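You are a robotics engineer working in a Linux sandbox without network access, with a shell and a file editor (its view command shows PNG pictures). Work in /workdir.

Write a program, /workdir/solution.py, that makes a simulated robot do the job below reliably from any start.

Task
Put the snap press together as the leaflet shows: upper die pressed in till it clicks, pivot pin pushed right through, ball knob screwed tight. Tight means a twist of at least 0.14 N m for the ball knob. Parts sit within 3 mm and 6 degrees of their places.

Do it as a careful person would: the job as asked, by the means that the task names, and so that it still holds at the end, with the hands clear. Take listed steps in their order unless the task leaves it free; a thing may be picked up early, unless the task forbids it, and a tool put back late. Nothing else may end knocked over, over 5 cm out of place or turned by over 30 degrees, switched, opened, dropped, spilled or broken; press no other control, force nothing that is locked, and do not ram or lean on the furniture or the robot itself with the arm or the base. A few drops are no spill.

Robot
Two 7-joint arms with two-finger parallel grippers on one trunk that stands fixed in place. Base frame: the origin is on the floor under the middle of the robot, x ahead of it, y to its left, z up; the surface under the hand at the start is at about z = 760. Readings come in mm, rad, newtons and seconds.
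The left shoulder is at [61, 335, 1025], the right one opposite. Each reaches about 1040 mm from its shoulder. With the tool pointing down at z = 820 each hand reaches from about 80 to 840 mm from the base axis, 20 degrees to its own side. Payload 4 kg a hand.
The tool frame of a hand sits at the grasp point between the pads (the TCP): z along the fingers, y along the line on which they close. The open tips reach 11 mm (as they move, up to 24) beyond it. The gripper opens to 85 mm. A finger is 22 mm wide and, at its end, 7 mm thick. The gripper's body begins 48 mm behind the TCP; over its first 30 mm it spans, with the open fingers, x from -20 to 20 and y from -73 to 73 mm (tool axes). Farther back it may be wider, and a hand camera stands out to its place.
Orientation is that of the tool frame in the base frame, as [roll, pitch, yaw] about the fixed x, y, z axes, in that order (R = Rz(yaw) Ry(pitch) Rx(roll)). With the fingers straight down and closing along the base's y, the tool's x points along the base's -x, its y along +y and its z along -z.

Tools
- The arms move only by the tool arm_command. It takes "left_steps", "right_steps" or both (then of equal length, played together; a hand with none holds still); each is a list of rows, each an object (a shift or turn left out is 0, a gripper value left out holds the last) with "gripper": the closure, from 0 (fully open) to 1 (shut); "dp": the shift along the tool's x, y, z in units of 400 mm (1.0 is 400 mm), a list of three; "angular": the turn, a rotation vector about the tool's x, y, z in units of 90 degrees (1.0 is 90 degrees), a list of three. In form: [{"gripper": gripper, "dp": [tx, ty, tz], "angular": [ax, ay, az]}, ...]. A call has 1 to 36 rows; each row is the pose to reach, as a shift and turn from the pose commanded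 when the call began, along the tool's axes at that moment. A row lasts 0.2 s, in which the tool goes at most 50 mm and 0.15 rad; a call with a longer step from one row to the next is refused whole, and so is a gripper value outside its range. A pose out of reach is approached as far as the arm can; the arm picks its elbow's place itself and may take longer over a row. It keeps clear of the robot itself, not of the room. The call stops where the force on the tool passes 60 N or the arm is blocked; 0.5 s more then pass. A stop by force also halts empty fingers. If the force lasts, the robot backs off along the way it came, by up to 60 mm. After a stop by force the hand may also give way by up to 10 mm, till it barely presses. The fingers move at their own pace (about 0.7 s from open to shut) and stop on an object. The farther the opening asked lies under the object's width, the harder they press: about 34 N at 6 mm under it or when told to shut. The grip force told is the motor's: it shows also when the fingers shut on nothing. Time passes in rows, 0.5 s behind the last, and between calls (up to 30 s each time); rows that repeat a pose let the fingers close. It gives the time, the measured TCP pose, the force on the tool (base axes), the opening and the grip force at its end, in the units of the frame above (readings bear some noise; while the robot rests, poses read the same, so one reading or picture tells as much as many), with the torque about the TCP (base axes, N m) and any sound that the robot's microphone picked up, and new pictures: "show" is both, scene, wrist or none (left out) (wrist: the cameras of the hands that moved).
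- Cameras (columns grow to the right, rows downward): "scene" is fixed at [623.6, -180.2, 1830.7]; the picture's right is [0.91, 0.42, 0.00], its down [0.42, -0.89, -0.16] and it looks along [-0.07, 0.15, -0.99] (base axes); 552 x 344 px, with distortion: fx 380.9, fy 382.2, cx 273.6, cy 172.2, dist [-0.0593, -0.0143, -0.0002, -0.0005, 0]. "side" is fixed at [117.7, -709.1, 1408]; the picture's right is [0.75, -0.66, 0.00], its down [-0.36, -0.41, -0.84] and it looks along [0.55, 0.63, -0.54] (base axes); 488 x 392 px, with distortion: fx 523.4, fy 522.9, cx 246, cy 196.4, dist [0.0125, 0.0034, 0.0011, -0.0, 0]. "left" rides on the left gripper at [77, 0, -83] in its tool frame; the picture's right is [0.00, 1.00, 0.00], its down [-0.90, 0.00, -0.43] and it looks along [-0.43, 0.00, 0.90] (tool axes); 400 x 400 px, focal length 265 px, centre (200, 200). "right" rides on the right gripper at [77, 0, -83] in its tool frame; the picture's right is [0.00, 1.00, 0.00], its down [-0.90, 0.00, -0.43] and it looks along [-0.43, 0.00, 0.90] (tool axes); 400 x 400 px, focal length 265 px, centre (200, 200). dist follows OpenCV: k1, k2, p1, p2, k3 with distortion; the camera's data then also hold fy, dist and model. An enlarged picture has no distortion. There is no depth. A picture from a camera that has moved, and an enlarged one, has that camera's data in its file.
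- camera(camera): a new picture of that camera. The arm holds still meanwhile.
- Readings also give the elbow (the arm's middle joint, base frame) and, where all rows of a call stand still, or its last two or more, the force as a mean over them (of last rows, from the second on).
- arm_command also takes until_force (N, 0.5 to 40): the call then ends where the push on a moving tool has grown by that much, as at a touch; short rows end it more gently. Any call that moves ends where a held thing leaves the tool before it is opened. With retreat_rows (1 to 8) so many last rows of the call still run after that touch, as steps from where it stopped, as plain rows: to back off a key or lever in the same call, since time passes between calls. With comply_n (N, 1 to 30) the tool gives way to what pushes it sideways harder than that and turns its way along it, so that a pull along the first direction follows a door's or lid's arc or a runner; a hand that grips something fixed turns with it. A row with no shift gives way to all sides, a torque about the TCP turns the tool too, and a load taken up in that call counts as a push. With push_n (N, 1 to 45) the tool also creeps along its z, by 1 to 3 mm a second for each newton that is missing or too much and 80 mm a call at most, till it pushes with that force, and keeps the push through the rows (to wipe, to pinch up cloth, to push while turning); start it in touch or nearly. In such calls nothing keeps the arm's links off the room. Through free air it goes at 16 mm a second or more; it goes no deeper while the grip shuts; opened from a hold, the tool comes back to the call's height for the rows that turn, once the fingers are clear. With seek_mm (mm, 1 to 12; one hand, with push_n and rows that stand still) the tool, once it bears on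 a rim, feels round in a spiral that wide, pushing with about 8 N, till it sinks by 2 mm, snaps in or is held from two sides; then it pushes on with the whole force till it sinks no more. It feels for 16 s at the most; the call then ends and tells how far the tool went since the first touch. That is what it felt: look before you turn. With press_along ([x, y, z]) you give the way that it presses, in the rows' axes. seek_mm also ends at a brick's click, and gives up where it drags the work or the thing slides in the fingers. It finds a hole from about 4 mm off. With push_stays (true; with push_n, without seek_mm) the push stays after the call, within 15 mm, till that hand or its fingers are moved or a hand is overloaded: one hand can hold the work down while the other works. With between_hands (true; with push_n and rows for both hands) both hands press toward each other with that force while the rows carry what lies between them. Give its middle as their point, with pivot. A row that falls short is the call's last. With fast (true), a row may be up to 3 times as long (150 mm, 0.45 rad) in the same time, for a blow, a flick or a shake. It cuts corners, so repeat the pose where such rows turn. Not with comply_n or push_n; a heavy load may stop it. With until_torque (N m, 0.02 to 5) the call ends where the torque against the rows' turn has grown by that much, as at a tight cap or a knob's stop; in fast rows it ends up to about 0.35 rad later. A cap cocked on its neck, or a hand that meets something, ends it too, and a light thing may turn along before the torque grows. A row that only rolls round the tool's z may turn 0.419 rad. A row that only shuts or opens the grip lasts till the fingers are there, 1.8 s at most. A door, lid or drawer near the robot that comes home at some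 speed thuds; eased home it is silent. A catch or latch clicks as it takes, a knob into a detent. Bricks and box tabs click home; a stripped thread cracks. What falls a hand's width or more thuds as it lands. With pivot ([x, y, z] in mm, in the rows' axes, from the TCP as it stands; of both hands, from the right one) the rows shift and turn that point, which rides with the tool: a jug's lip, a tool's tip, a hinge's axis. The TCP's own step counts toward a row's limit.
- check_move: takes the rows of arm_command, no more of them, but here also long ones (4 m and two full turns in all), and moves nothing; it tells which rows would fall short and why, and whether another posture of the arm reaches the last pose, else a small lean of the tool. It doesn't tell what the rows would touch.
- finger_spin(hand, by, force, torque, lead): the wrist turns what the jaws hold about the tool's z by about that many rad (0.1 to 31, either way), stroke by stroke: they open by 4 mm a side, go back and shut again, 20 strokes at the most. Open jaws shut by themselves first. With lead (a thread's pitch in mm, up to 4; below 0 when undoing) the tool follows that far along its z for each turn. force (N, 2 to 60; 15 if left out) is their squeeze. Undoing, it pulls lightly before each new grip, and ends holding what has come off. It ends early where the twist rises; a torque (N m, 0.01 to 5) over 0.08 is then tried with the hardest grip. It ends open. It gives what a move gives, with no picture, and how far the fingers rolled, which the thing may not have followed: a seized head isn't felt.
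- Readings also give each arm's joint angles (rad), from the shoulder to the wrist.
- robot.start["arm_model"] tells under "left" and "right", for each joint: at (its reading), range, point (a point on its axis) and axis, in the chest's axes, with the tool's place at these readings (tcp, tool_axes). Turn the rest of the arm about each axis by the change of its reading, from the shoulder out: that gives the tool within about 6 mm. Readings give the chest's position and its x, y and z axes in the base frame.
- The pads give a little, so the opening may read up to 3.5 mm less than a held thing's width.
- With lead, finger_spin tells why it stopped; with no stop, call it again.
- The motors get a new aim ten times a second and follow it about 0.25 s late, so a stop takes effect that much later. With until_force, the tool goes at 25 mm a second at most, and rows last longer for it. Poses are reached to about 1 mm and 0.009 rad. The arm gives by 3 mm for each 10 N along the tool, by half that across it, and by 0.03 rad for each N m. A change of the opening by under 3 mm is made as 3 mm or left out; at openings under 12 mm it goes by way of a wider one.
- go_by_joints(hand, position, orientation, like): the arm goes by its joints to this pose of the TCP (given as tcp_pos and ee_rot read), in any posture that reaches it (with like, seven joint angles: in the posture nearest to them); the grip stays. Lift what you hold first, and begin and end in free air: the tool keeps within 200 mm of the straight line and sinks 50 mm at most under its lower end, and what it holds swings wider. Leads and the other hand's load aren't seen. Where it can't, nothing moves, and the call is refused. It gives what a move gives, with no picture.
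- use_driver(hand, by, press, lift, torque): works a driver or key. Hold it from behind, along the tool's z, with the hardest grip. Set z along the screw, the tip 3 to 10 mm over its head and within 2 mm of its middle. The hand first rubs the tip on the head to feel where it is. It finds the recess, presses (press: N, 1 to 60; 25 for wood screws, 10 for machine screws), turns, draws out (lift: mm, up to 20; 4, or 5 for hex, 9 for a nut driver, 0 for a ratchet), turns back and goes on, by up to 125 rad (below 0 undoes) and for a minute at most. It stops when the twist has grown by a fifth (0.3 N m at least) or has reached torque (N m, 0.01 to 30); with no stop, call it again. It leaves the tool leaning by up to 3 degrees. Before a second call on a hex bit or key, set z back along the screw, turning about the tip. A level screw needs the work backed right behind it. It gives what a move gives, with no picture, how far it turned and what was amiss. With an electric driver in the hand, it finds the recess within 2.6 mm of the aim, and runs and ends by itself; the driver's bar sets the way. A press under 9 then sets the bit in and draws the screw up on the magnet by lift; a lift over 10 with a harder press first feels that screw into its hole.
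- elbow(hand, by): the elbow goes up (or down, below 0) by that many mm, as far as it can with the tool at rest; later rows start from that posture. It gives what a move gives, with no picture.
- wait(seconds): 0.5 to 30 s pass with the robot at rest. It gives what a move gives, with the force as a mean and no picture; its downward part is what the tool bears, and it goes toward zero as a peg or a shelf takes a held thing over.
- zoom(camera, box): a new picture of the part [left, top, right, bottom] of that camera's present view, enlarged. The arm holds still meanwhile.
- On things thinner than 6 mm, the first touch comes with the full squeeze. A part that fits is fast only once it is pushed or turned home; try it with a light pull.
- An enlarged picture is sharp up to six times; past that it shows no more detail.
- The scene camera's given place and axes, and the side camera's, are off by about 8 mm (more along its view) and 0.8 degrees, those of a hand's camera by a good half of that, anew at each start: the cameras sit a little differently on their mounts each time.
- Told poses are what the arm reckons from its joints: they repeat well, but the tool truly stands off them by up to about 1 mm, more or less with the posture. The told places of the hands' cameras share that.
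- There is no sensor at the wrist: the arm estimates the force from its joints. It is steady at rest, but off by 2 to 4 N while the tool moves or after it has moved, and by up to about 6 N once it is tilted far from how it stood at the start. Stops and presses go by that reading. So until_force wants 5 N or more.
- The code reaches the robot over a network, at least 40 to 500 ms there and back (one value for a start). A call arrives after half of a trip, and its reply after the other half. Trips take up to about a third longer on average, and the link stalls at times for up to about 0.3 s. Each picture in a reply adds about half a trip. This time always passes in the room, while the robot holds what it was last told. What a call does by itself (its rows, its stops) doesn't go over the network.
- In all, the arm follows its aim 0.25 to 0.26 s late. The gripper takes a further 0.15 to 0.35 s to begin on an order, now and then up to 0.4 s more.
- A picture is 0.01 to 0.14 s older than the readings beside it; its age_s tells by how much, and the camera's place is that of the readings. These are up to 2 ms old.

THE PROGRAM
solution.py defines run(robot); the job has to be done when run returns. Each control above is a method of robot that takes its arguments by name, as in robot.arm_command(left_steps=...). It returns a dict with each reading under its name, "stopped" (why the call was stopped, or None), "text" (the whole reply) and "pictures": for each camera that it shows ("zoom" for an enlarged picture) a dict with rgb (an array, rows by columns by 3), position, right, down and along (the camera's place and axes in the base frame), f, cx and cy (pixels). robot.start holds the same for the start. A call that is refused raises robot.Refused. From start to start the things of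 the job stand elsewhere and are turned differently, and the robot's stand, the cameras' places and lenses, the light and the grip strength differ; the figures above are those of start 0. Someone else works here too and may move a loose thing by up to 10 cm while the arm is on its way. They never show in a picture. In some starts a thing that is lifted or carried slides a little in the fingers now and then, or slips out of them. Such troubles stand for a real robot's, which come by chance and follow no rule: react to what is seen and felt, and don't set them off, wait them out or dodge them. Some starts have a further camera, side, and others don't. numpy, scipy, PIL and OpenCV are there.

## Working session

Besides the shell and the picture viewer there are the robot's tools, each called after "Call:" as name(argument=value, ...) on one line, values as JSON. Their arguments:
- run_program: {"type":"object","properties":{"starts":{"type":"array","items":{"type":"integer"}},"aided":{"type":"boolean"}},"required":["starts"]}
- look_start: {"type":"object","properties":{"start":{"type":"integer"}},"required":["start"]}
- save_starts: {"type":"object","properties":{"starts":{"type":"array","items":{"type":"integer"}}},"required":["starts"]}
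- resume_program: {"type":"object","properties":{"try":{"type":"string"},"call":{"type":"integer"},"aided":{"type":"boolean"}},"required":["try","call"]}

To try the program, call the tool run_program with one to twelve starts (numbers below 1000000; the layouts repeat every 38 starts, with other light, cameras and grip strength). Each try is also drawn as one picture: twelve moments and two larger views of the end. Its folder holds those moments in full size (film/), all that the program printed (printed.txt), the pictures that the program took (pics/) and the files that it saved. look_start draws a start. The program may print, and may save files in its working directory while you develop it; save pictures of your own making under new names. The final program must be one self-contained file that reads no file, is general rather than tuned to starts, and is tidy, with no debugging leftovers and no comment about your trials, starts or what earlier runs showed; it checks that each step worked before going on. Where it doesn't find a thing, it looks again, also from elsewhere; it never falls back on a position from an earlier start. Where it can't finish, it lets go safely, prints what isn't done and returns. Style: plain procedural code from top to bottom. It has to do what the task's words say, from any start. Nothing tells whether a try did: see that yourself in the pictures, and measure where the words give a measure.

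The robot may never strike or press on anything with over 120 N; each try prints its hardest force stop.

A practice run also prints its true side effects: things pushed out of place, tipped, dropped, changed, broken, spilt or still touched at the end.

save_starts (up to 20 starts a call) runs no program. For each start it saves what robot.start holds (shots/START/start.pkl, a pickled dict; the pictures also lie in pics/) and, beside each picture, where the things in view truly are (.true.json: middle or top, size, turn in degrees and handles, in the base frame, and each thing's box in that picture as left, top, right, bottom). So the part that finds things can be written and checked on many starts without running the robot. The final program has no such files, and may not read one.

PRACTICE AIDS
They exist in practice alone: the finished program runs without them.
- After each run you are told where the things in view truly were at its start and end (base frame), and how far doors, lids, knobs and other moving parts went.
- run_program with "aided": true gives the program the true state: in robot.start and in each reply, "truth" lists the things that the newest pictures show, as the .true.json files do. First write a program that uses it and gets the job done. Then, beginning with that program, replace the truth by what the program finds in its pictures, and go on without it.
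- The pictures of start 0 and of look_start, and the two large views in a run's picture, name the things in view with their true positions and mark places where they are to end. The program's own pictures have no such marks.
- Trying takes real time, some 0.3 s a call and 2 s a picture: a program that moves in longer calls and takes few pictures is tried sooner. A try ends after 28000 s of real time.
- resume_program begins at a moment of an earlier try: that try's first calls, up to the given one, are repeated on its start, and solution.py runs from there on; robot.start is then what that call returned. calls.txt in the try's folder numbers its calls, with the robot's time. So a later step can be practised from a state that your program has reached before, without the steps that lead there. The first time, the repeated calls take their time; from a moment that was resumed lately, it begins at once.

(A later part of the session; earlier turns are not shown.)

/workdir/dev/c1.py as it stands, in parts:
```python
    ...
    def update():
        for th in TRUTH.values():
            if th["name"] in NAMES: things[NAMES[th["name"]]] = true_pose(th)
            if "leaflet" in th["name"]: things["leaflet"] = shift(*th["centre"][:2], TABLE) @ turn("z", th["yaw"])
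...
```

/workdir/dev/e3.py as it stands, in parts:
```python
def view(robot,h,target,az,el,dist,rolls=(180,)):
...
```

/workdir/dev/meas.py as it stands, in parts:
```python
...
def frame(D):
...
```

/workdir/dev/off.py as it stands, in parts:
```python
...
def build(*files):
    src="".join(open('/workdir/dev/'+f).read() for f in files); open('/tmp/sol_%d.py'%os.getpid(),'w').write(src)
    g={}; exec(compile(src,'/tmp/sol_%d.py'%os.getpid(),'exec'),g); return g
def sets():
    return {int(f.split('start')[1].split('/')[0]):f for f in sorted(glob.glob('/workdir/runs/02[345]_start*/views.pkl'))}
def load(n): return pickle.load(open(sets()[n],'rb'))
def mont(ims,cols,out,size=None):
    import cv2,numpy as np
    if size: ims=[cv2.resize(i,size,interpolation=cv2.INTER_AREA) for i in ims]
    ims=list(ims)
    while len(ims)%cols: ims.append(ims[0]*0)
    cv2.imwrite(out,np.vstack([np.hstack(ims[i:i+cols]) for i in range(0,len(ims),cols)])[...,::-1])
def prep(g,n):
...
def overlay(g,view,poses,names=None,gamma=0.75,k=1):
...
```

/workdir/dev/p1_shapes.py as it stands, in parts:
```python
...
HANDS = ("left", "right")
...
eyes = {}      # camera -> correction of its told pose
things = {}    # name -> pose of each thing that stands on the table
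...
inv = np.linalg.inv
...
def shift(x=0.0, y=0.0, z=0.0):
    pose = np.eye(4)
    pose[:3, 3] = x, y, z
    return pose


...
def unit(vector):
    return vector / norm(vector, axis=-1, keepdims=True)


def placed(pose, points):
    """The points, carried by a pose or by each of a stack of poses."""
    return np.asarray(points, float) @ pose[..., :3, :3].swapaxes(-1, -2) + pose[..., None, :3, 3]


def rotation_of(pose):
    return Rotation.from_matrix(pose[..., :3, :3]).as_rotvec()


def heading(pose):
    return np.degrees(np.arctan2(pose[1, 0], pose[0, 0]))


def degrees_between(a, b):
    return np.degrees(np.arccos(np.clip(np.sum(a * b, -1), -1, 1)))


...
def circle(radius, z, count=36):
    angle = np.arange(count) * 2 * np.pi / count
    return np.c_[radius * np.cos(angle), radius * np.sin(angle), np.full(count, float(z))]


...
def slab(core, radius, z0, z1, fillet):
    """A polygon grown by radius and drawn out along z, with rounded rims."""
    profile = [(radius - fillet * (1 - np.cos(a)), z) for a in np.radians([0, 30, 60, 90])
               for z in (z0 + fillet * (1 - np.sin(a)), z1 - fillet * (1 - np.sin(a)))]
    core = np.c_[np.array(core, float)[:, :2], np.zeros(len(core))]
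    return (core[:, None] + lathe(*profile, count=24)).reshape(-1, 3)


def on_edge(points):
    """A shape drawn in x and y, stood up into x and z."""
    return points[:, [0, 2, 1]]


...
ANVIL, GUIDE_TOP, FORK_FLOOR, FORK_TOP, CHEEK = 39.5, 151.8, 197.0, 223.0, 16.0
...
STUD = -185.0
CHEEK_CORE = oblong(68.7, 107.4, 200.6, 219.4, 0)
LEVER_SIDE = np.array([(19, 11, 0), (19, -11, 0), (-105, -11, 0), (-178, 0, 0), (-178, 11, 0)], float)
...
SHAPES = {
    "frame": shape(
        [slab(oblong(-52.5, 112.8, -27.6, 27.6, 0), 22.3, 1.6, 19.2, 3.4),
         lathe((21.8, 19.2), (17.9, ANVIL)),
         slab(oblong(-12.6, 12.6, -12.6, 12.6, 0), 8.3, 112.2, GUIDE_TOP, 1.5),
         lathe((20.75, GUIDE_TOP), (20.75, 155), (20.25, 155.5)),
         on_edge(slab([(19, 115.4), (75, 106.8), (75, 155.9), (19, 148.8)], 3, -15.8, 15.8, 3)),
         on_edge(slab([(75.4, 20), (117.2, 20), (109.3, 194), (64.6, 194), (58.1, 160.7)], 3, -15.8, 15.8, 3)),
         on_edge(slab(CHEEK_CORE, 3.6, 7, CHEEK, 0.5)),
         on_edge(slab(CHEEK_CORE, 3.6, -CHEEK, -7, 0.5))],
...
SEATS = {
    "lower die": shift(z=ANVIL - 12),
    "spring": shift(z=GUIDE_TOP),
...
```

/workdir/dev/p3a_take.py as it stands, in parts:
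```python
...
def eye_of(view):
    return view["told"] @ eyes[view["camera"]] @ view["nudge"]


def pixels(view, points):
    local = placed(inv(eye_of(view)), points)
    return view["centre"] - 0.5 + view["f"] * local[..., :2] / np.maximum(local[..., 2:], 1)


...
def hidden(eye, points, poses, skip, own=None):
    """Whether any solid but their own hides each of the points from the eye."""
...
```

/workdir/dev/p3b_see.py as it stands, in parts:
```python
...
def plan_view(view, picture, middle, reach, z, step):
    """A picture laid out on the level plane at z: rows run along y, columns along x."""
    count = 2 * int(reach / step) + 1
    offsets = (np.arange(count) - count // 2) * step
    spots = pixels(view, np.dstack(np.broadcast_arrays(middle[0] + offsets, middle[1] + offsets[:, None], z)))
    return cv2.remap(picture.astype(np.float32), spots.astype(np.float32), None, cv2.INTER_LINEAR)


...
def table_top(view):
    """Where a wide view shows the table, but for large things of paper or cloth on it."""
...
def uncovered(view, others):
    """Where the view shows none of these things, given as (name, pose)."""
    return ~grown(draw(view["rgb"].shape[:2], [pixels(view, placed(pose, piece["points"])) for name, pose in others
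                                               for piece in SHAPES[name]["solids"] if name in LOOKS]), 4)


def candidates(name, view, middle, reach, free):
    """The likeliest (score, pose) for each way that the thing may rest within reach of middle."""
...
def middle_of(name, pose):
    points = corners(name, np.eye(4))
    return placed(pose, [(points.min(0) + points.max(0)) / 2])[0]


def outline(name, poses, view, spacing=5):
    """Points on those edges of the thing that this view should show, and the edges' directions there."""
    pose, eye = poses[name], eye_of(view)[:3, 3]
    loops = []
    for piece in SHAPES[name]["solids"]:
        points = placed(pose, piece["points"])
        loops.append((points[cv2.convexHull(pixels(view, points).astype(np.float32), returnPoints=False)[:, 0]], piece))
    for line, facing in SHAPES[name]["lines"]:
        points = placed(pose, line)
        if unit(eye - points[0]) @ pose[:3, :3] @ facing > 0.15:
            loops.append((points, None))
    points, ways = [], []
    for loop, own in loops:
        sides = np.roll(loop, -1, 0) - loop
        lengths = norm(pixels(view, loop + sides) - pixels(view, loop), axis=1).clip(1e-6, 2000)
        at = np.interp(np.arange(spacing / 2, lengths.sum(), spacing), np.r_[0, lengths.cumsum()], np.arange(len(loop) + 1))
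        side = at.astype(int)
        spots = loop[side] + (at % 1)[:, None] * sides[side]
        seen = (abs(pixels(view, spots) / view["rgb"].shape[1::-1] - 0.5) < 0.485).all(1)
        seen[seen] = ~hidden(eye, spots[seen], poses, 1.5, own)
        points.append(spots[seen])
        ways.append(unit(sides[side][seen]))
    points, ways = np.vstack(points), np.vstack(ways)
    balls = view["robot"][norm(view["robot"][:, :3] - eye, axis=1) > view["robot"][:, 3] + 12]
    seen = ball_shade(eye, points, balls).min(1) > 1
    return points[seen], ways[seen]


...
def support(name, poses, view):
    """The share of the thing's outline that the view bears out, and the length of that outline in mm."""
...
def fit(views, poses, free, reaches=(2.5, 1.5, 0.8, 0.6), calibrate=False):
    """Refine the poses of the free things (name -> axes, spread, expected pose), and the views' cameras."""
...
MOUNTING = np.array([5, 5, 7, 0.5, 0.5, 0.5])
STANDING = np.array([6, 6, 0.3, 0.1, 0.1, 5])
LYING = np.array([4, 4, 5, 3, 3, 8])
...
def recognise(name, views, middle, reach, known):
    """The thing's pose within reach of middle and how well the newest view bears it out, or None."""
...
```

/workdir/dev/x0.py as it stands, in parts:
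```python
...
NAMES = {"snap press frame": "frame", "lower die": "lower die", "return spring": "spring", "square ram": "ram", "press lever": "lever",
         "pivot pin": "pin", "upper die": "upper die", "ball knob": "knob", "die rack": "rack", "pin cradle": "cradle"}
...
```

View /workdir/pics/a.png

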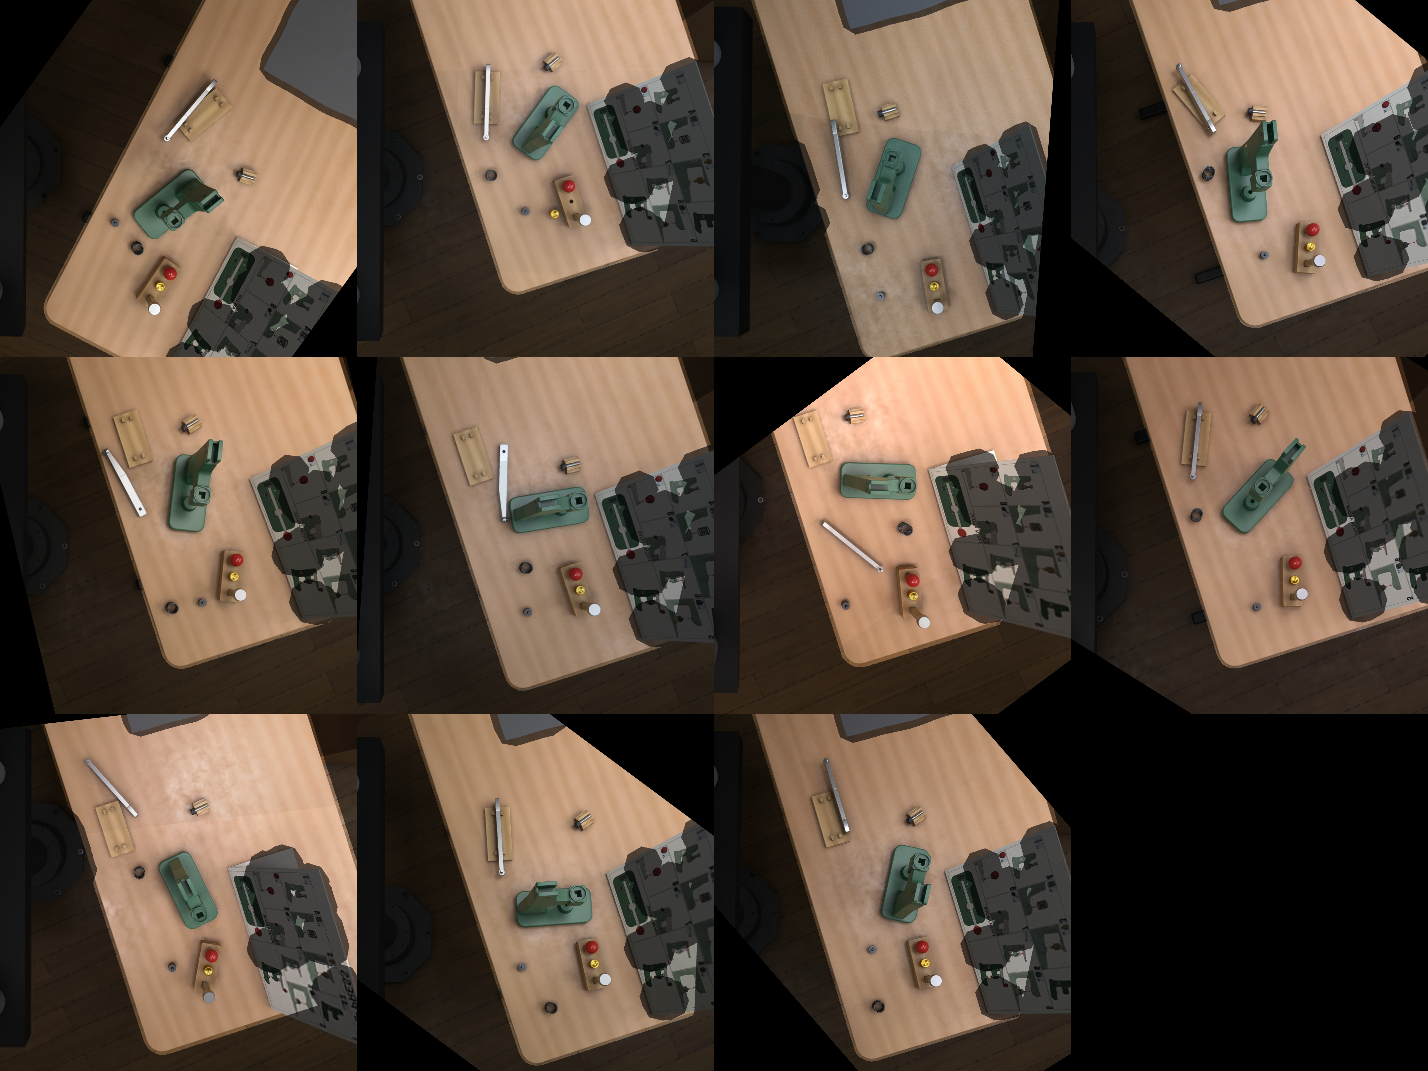

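```bash
cd /workdir/dev && python3 - <<'E'
s=open('/workdir/dev/p3b_see.py').read()
s=s.replace('spots.astype(np.float32), None, cv2.INTER_LINEAR)','spots.astype(np.float32), None, cv2.INTER_LINEAR, borderValue=0.4)')
s=s.replace('STANDING = np.array([6, 6, 0.3, 0.1, 0.1, 5])','STANDING = np.array([7, 7, 0.3, 0.1, 0.1, 4])')
s+='''

def calibrate(views):
    """Correct the cameras' mountings, and the frame's pose, from views of the frame."""
    return fit(views, things, {"frame": (things["frame"], STANDING * (5, 5, 0.3, 0.3, 0.3, 1), things["frame"])},
               (1.5, 1, 1, 0.8, 0.6), calibrate=True)["frame"]


def sight_frame(view):
    """Find the frame in a view whose camera may be far off, and nudge the camera so that it shows there."""
    found = recognise("frame", [view], middle_of("frame", things["frame"]), 45, {})
    if found is None or found[1] < 0.45:
        return False
    view["nudge"] = inv(eye_of(view)) @ things["frame"] @ inv(found[0]) @ eye_of(view)
    return True
'''
open('/workdir/dev/p3b_see.py','w').write(s)
E
cat > /tmp/a.py <<'E'
import sys; sys.path.insert(0,'/workdir/dev')
from off import *
g=build('p1_shapes.py','p2_arm.py','p3a_take.py','p3b_see.py','x0.py'); globals().update(g)
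ims=[]; OUT={}
amount=lambda p: np.r_[p[:3,3],np.degrees(rotation_of(p))]
for n in sets():
    V,T=prep(g,n); v=V['scene']; known=things; things.clear(); line='%d '%n; t=time.time(); top=table_top(v)
    for name in ('leaflet','frame'):
        c=candidates(name,v,np.array([650.,0]),450,uncovered(v,known.items())&(top|(name=='leaflet')))
        r=recognise(name,[v],middle_of(name,c[0][1]),60 if name in('leaflet','frame') else 15,known)
        if r is None: line+='| %s NONE'%name; continue
        known[name]=r[0]
        e=middle_of(name,r[0])-middle_of(name,T[name]) if name in T else np.zeros(3)
        dy=(heading(r[0])-heading(T[name])+180)%360-180 if name in T and name in('leaflet','frame','lever','rack') else 0
        line+='| %s %.2f s%.2f %d,%d,%d'%(name[:4],c[0][0],r[1],e[0],e[1],dy)
    vs=[w for h in HANDS for w in V['frame',h]]
    ok=[sight_frame(w) for w in vs]
    vs=[w for w,o in zip(vs,ok) if o]+[v]
    things['frame']=calibrate(vs)
    print(line,sum(ok),'err',amount(inv(T['frame'])@things['frame']),'sup',np.array([support('frame',things,w)[0] for w in vs]),'t%.1f'%(time.time()-t))
    print('     ',*[amount(eyes[c]).round(1) for c in eyes],'nud',np.abs([amount(w['nudge']) for w in vs]).max(0))
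    OUT[n]=(dict(eyes),dict(things))
    if n in (38,44): ims+=[overlay(g,w,things,['frame'],k=1.5) for w in vs[:3]]
mont(ims,3,'/workdir/pics/a.png'); pickle.dump(OUT,open('/tmp/calib.pkl','wb'))
E
python3 /tmp/a.py
```

```text
39 | leaf 0.51 s0.98 -1,-2,0| fram 0.78 s0.82 3,-2,1 6 err [-0.05 -0.46 -0.01 -0.01 -0.02 -0.24] sup [0.84 0.89 0.77 0.84 0.89 0.84 0.87] t7.8
      [ 6.3  8.8  7.5  0.5 -0.6  0.8] [-2.1  1.4 -2.3 -0.3  0.2  0. ] [-1.1 -2.2  1.9 -0.  -0.1 -0. ] nud [0.22 0.14 0.31 0.02 0.05 0.03]
38 | leaf 0.59 s0.67 -11,12,0| fram 0.76 s0.80 -11,12,0 6 err [-0.37  1.06  0.02 -0.02 -0.02 -0.23] sup [0.9  0.83 0.85 0.79 0.87 0.83 0.87] t6.8
      [  0.7  -7.3 -12.    0.    0.6   0.4] [-2.8  1.2 -0.3 -0.1  0.3  0.4] [-5.2  5.5  6.6  0.  -0.  -0.3] nud [0.66 0.81 0.28 0.16 0.13 0.02]
40 | leaf 0.51 s0.99 8,-11,0| fram 0.83 s0.80 7,-12,2 6 err [-1.12  0.01  0.03  0.01 -0.01  0.46] sup [0.8  0.86 0.82 0.84 0.92 0.84 0.83] t6.8
      [1.5 4.6 5.7 0.5 0.6 0.7] [-8.6 -2.7  6.   0.2  0.2 -0.2] [-3.   0.4 -0.4  0.7  0.2  0.2] nud [0.63 0.67 0.4  0.09 0.07 0.06]
41 | leaf 0.55 s0.64 -5,-5,0| fram 0.86 s0.86 1,0,-1 6 err [-0.25 -0.35 -0.01 -0.01  0.01 -0.37] sup [0.84 0.9  0.87 0.81 0.81 0.82 0.85] t7.0
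      [ 4.7  8.5 -8.4  0.4 -0.1 -0.7] [-0.1  3.   0.9 -0.1 -0.  -0. ] [ 2.4  2.8  2.1 -0.3  0.2  0. ] nud [0.3  0.18 0.25 0.04 0.06 0.04]
42 | leaf 0.55 s0.98 0,6,0| fram 0.73 s0.85 -1,5,0 6 err [ 0.32  0.2  -0.02 -0.02 -0.02  0.23] sup [0.76 0.9  0.71 0.75 0.86 0.93 0.86] t7.6
      [ 8.  -3.6 -4.4 -0.  -0.2  0.2] [-1.9 -2.8  4.8  0.2 -0.1 -0.5] [-3.7 -4.6 -2.1 -0.1  0.2  0. ] nud [0.59 0.24 0.11 0.03 0.14 0.05]
43 | leaf 0.59 s0.97 10,0,0| fram 0.86 s0.81 5,3,0 6 err [ 0.46 -0.52  0.01 -0.    0.   -0.11] sup [0.84 0.81 0.82 0.96 0.82 0.73 0.85] t7.5
      [ 6.9 -7.1 13.2 -0.8 -0.1 -0.2] [-2.1  4.1 -5.3 -0.1  0.2  0. ] [1.6 1.3 5.4 0.2 0.3 0.3] nud [0.35 0.46 0.41 0.04 0.05 0.03]
44 | leaf 0.53 s0.71 2,4,0| fram 0.73 s0.89 0,2,0 6 err [-0.37  0.35 -0.01  0.    0.   -0.38] sup [0.82 0.96 0.81 0.9  0.84 0.86 0.89] t6.6
      [  5.3  -2.9 -13.8  -0.1  -0.3   0.4] [1.9 0.7 4.7 0.3 0.1 0.2] [-0.3 -3.  -4.  -0.3 -0.2  0.4] nud [0.14 0.22 0.41 0.03 0.04 0.03]
45 | leaf 0.57 s0.97 4,5,0| fram 0.85 s0.93 5,2,0 6 err [-0.38 -0.12  0.01 -0.05 -0.    0.19] sup [0.79 0.81 0.88 0.77 0.86 0.93 0.93] t6.4
      [ 5.6  0.1  1.1 -0.1 -0.1  0.4] [-5.1 -3.9  0.  -0.2  0.3 -0.5] [ 2.5 -2.1 -4.   0.2 -0.  -0.4] nud [0.29 0.32 0.32 0.06 0.05 0.05]
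46 | leaf 0.56 s0.61 -12,-3,0| fram 0.88 s0.86 -4,-8,0 6 err [ 0.25 -0.87 -0.01 -0.03 -0.01  0.05] sup [0.82 0.84 0.79 0.84 0.86 0.87 0.91] t7.7
      [ -2.6   0.6 -16.    0.4   0.2   0. ] [ 1.7  1.9 -0.   0.1 -0.7  0.2] [-1.5 -7.1 -3.5 -0.1  0.5  0. ] nud [0.63 0.35 0.33 0.07 0.06 0.05]
47 | leaf 0.48 s0.83 -9,13,0| fram 0.82 s0.80 -5,15,0 6 err [ 0.52  0.54  0.01 -0.01 -0.01 -0.32] sup [0.85 0.95 0.84 0.95 0.85 0.81 0.88] t8.0
      [ 9.5 -6.1 -2.6  0.5 -0.2  0.1] [-1.9  3.8 -1.5 -0.4 -0.2 -0.1] [-4.5 -1.  -6.8  0.   0.1 -0.4] nud [0.81 0.43 0.21 0.07 0.11 0.04]
48 | leaf 0.54 s0.64 -3,9,1| fram 0.84 s0.84 -8,7,1 6 err [-0.67  0.53 -0.03  0.04 -0.02  0.19] sup [0.83 0.84 0.82 0.8  0.9  0.86 0.86] t6.1
      [-5.2 -6.2 -4.9  0.2  0.2  1.3] [ 0.5  0.3  4.5  0.1 -0.4 -0.3] [-4.1 -2.7 -9.   0.  -0.   0.1] nud [0.61 0.25 0.27 0.04 0.08 0.07]
```

View /workdir/pics/a.png

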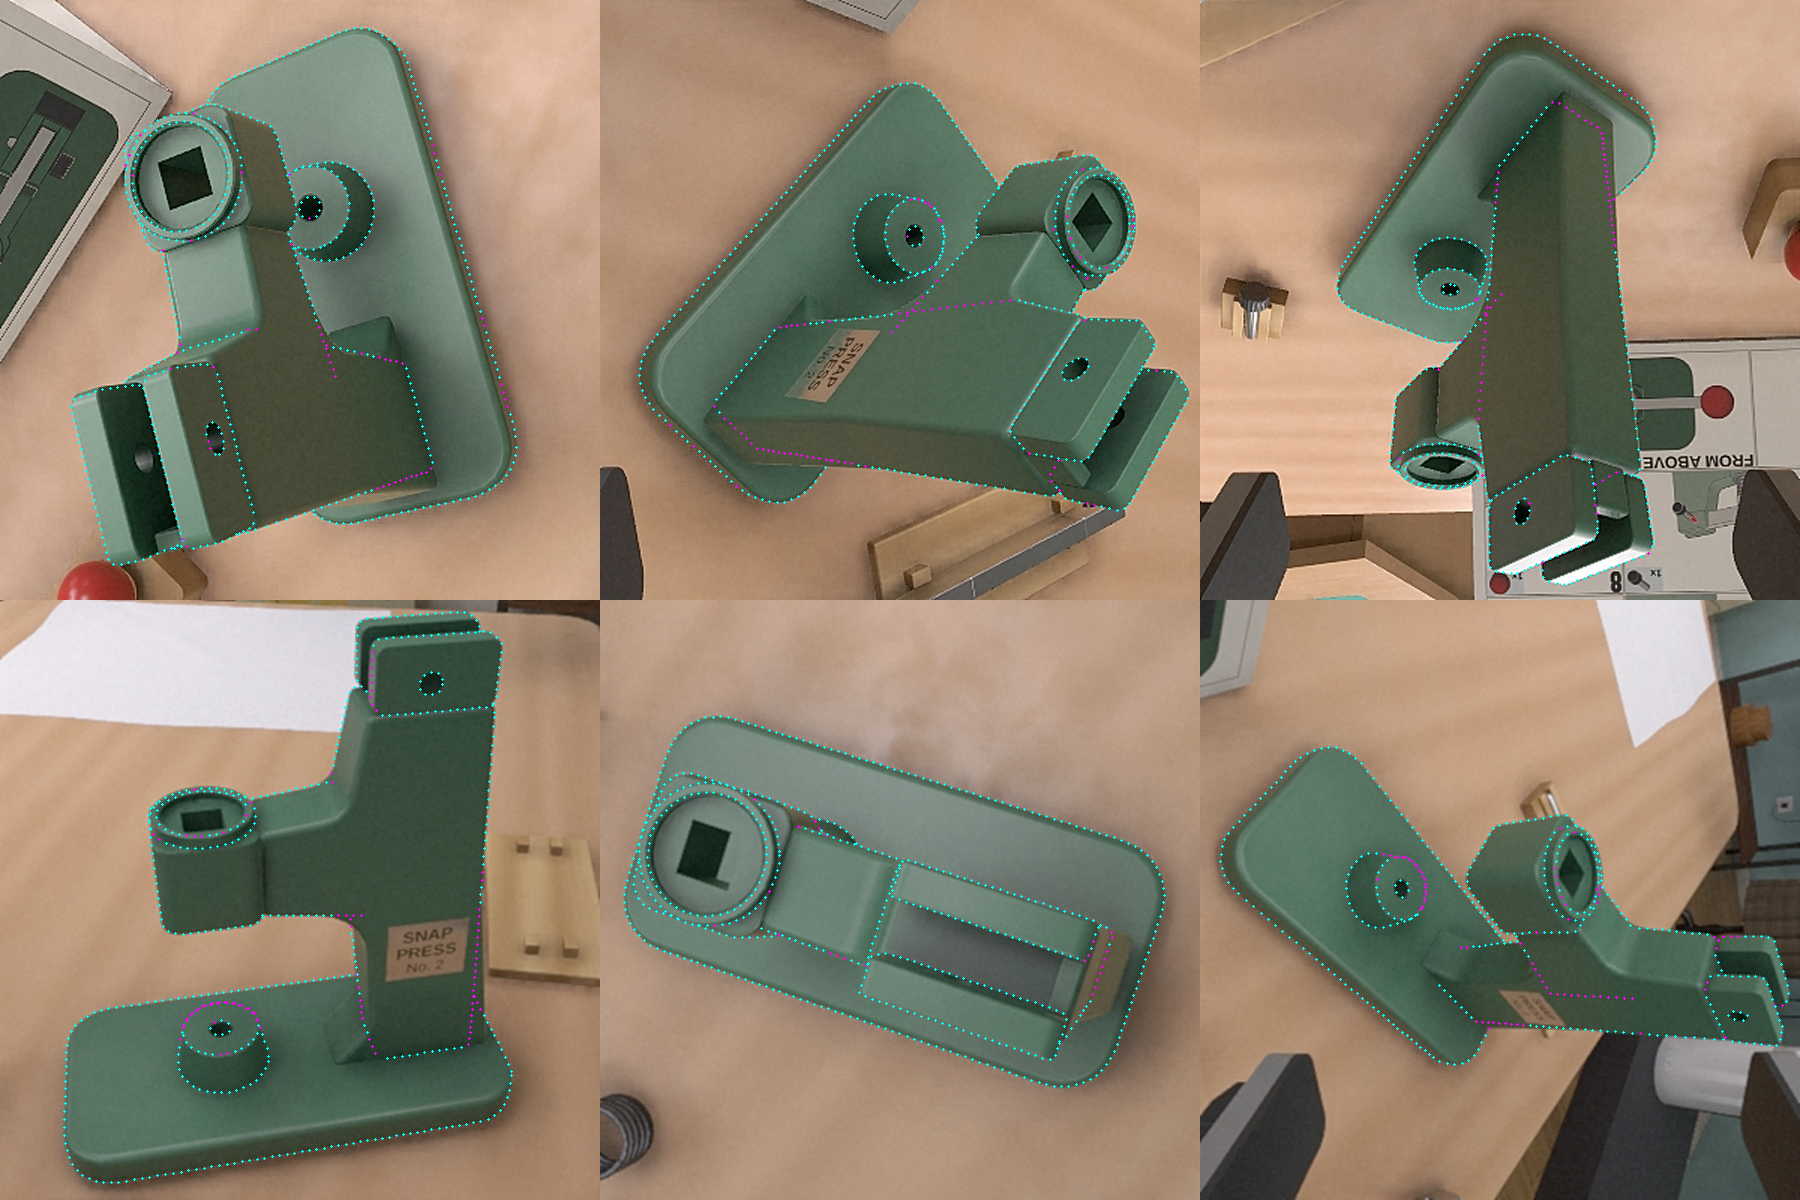

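```bash
cd /workdir/dev && cat > /tmp/a.py <<'E'
import sys; sys.path.insert(0,'/workdir/dev')
from off import *
g=build('p1_shapes.py','p2_arm.py','p3a_take.py','p3b_see.py','x0.py'); globals().update(g)
C=pickle.load(open('/tmp/calib.pkl','rb')); ims=[]; L=[]
for n in sets():
    V,T=prep(g,n); eyes.update(C[n][0]); F=C[n][1]['frame']
    for h in HANDS:
        for w in V['frame',h]:
            e=placed(inv(F),[eye_of(w)[:3,3]])[0]-(85,0,100); L.append((abs(unit(e)[1]),n,w,np.sign(e[1])))
for s,n,w,sg in sorted(L,key=lambda x:-x[0])[:3]:
    eyes.update(C[n][0]); F=C[n][1]['frame']
    xs=10+np.arange(520)/4; zs=230-np.arange(880)/4
    P=np.dstack(np.broadcast_arrays(xs[None],sg*14.5,zs[:,None]))
    im=cv2.remap(w['rgb'],pixels(w,placed(F,P)).astype(np.float32),None,cv2.INTER_CUBIC); im=(255*(im/255.)**0.6).astype(np.uint8)
    for x in range(20,140,10):
        for z in range(20,230,10): cv2.circle(im,((x-10)*4,(230-z)*4),1,(255,0,0) if x%50 and z%50 else (255,255,0),-1)
    ims.append(im)
mont(ims,3,'/workdir/pics/a.png')
E
python3 /tmp/a.py
```

```text
(no output)
```

View /workdir/pics/a.png

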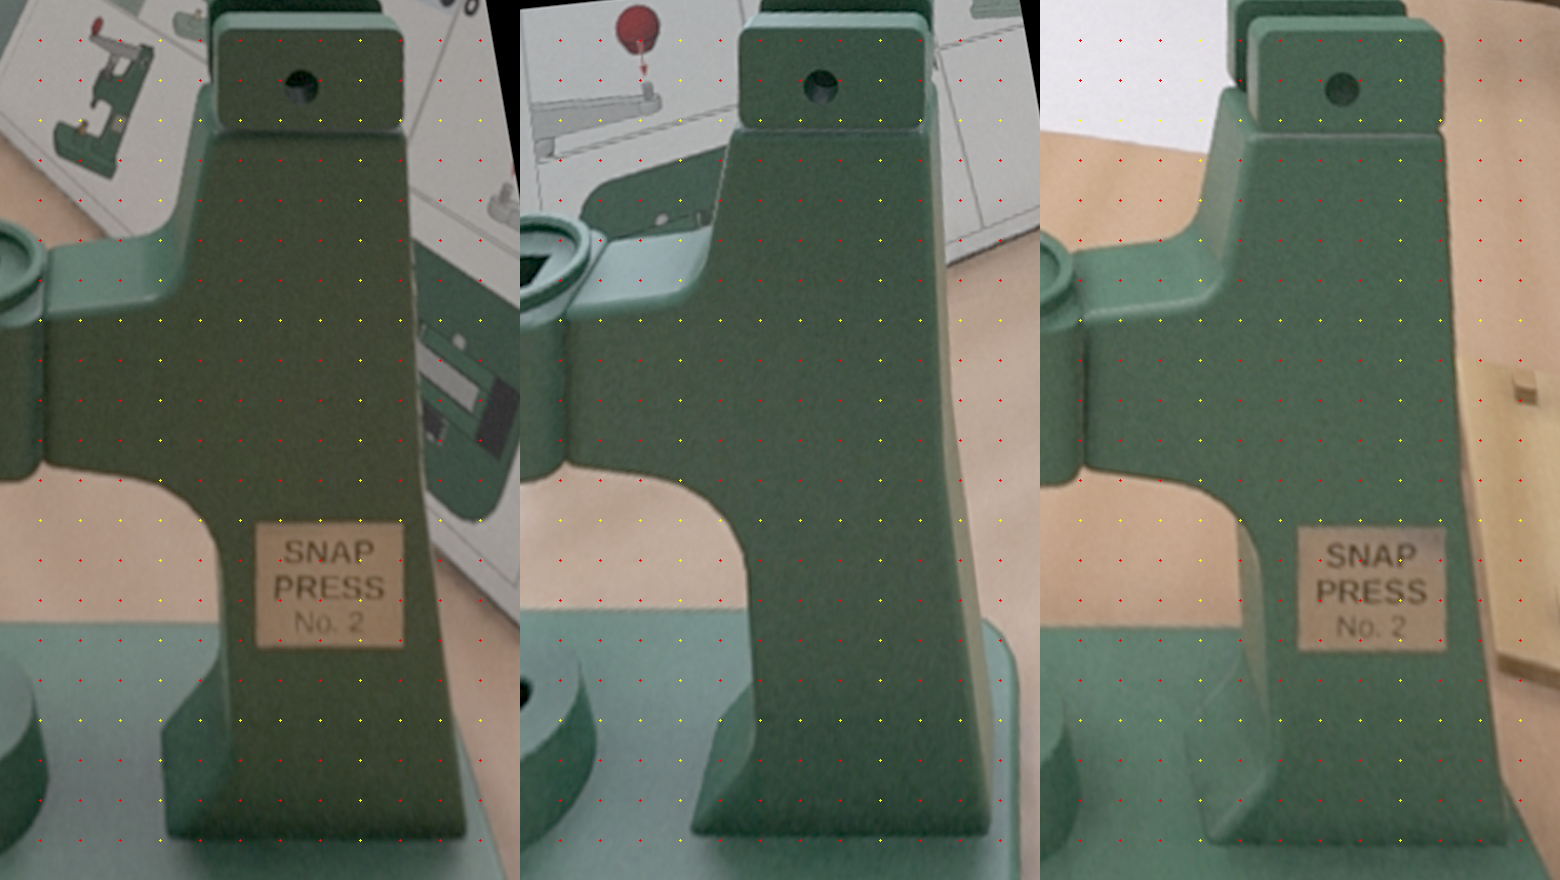

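```bash
cd /workdir/dev && python3 - <<'E'
s=open('/workdir/dev/p1_shapes.py').read()
s=s.replace('''         on_edge(slab([(19, 115.4), (75, 106.8), (75, 155.9), (19, 148.8)], 3, -15.8, 15.8, 3)),
         on_edge(slab([(75.4, 20), (117.2, 20), (109.3, 194), (64.6, 194), (58.1, 160.7)], 3, -15.8, 15.8, 3)),
''','''         *[on_edge(slab(core, 3, -15.8, 15.8, 3)) for core in COLUMN_CORES],
''')
s=s.replace('''CHEEK_CORE = oblong''','''COLUMN_CORES = ([(19, 116.8), (75, 109), (75, 155.9), (19, 148.8)],
                [(59.3, 160), (65.6, 194), (108.3, 194), (111.6, 123), (69, 94), (55, 113)],
                [(68.5, 110), (71.5, 19), (123.7, 19), (111, 127)], [(56, 19), (75, 43), (90, 19)])
CHEEK_CORE = oblong''')
s=s.replace('''"lower die": shift(z=ANVIL - 12)''','''"lower die": shift(z=25)''')
open('/workdir/dev/p1_shapes.py','w').write(s)
s=open('/workdir/dev/p3b_see.py').read()
s=s.replace('''        seen[seen] = ~hidden(eye, spots[seen], poses, 1.5, own)
''','''        for piece in SHAPES[name]["solids"]:
            if own is not None and piece is not own:
                seen[seen] = (placed(inv(pose), spots[seen]) @ piece["normals"].T - piece["reach"]).max(1) > 0.3
        seen[seen] = ~hidden(eye, spots[seen], poses, 1.5, own)
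''')
open('/workdir/dev/p3b_see.py','w').write(s)
E
cat > /tmp/a.py <<'E'
import sys; sys.path.insert(0,'/workdir/dev')
from off import *
g=build('p1_shapes.py','p2_arm.py','p3a_take.py','p3b_see.py','x0.py'); globals().update(g)
C=pickle.load(open('/tmp/calib.pkl','rb')); ims=[]
for n in sets():
    V,T=prep(g,n); eyes.update(C[n][0]); things.clear(); things.update(T); line='%d '%n; t=time.time()
    for name in ("lower die", "ram", "upper die", "spring", "knob", "lever", "pin"):
        w=V[name]
        r=recognise(name,[V['scene'],w],middle_of(name,T[name])+(3,-2,0),15,things)
        if r is None: line+='| %s NONE'%name; continue
        e=middle_of(name,r[0])-np.array([t_['centre'] for k,t_ in V['truth'].items() if NAMES.get(k)==name][0])
        dy=(heading(r[0])-heading(T[name])+45)%90-45 if name=='ram' else (heading(r[0])-heading(T[name])+180)%360-180 if name=='lever' else 0
        line+='| %s s%.2f %.1f,%.1f,%.1f y%d u%d'%(name[:4],r[1],*e,dy,degrees_between(r[0][:3,2],T[name][:3,2]))
        if n in (38,42,40): ims.append(overlay(g,w,{**things,name:r[0]},[name]))
    print(line,'t%.1f'%(time.time()-t))
mont(ims,7,'/workdir/pics/a.png',(285,285))
E
python3 /tmp/a.py
```

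```text
39 | lowe s1.00 3.1,0.6,-4.4 y0 u0| ram s0.92 -0.1,-1.6,-1.3 y-24 u2| uppe s1.00 0.2,-1.5,-1.0 y0 u3| spri s1.00 -1.0,-1.6,2.3 y0 u0| knob s1.00 -0.0,-0.2,-0.9 y0 u0| leve s0.94 -0.6,0.1,-4.4 y0 u1| pin s0.97 -0.3,-1.9,-1.2 y0 u1 t10.2
38 | lowe s0.76 -0.3,-1.5,-0.2 y0 u0| ram s0.92 -0.6,-0.2,-0.8 y5 u2| uppe s0.99 -0.2,-2.5,-3.0 y0 u2| spri s1.00 -1.8,-1.8,2.7 y0 u0| knob s1.00 0.3,-0.1,-0.9 y0 u0| leve s0.97 -1.8,-1.1,-0.2 y0 u3| pin s0.96 -2.5,-0.6,-2.2 y0 u2 t8.1
40 | lowe s1.00 0.8,-3.8,-4.0 y0 u0| ram s0.94 -0.4,-1.4,-2.1 y8 u3| uppe s1.00 -0.4,-2.9,-5.4 y0 u6| spri s1.00 -0.7,-2.2,2.7 y0 u0| knob s1.00 0.0,-1.7,-0.4 y0 u0| leve s0.92 -0.0,-1.1,0.6 y0 u5| pin s0.95 1.7,-1.9,-1.3 y0 u1 t9.7
41 | lowe s1.00 2.2,-2.3,-5.9 y0 u0| ram s0.99 -2.6,-0.1,-2.2 y-7 u3| uppe s1.00 0.9,-1.6,-5.6 y0 u6| spri s1.00 -0.2,1.0,1.3 y0 u0| knob s1.00 -0.3,-0.6,-2.6 y0 u0| leve s0.80 -0.7,-1.2,-2.6 y0 u0| pin s0.96 -0.1,0.8,-0.3 y0 u1 t9.0
42 | lowe s1.00 -0.1,3.3,-5.1 y0 u0| ram s0.97 -0.5,-0.9,-0.5 y-2 u3| uppe s1.00 0.2,0.7,0.6 y0 u0| spri s1.00 -0.5,-1.6,5.3 y0 u0| knob s1.00 -1.7,-1.6,1.0 y0 u0| leve s0.92 0.4,0.4,-2.8 y0 u88| pin s0.94 0.2,-0.9,-2.2 y0 u0 t9.0
43 | lowe s1.00 1.5,0.3,-4.9 y0 u0| ram s0.89 -1.2,1.7,-2.9 y17 u4| uppe s1.00 -1.3,-1.0,-7.1 y0 u6| spri s1.00 -0.2,0.8,1.4 y0 u0| knob s1.00 -0.0,0.4,-2.2 y0 u0| leve s0.92 -1.3,-1.3,-3.6 y0 u93| pin s0.95 -0.6,-0.3,-0.4 y0 u3 t9.2
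44 | lowe s1.00 0.9,2.8,-5.5 y0 u0| ram s0.96 0.4,-2.7,-1.4 y6 u3| uppe s0.95 0.0,1.2,-1.5 y0 u0| spri s1.00 1.0,0.2,1.1 y0 u0| knob s1.00 0.3,0.5,-3.1 y0 u0| leve s0.94 1.9,-0.1,-0.5 y0 u1| pin s1.00 0.7,-0.8,-1.2 y0 u0 t9.8
45 | lowe s1.00 0.0,4.7,-5.7 y0 u0| ram s0.94 -0.6,0.1,-2.4 y0 u3| uppe s0.95 -0.9,2.4,-0.5 y0 u2| spri s1.00 0.5,-0.1,1.2 y0 u0| knob s1.00 -1.2,2.2,-2.6 y0 u0| leve s0.81 0.3,-0.3,-1.2 y0 u0| pin s0.88 -0.3,-1.6,-0.8 y0 u2 t7.2
46 | lowe s1.00 1.9,1.9,-4.5 y0 u0| ram s0.90 -0.8,0.2,-1.7 y4 u1| uppe s1.00 -0.9,-0.1,-2.5 y0 u2| spri s1.00 -2.9,-0.0,0.6 y0 u0| knob s1.00 -1.7,-0.9,-0.8 y0 u0| leve s0.89 -2.5,0.1,-1.3 y0 u1| pin s0.88 -1.4,1.0,2.7 y0 u1 t9.8
47 | lowe s1.00 0.4,1.8,-4.8 y0 u0| ram s0.95 -1.1,-0.0,-0.8 y3 u0| uppe s0.97 -1.1,-0.6,-1.8 y0 u1| spri s1.00 -1.2,-2.4,-1.5 y0 u1| knob s1.00 0.0,-3.1,-3.2 y0 u0| leve s0.96 0.1,1.6,-2.0 y0 u2| pin s0.97 -0.1,-0.5,-1.0 y0 u1 t9.2
48 | lowe s1.00 0.9,2.5,-5.2 y0 u0| ram s0.96 -1.2,-0.9,-2.7 y6 u3| uppe s1.00 -0.7,-0.4,-0.0 y0 u4| spri s1.00 -0.4,-0.5,1.9 y0 u0| knob s1.00 -0.7,-1.7,-3.7 y0 u0| leve s0.92 -1.0,-0.5,-3.8 y0 u1| pin s0.98 -1.4,-0.7,-6.4 y0 u5 t10.1
```

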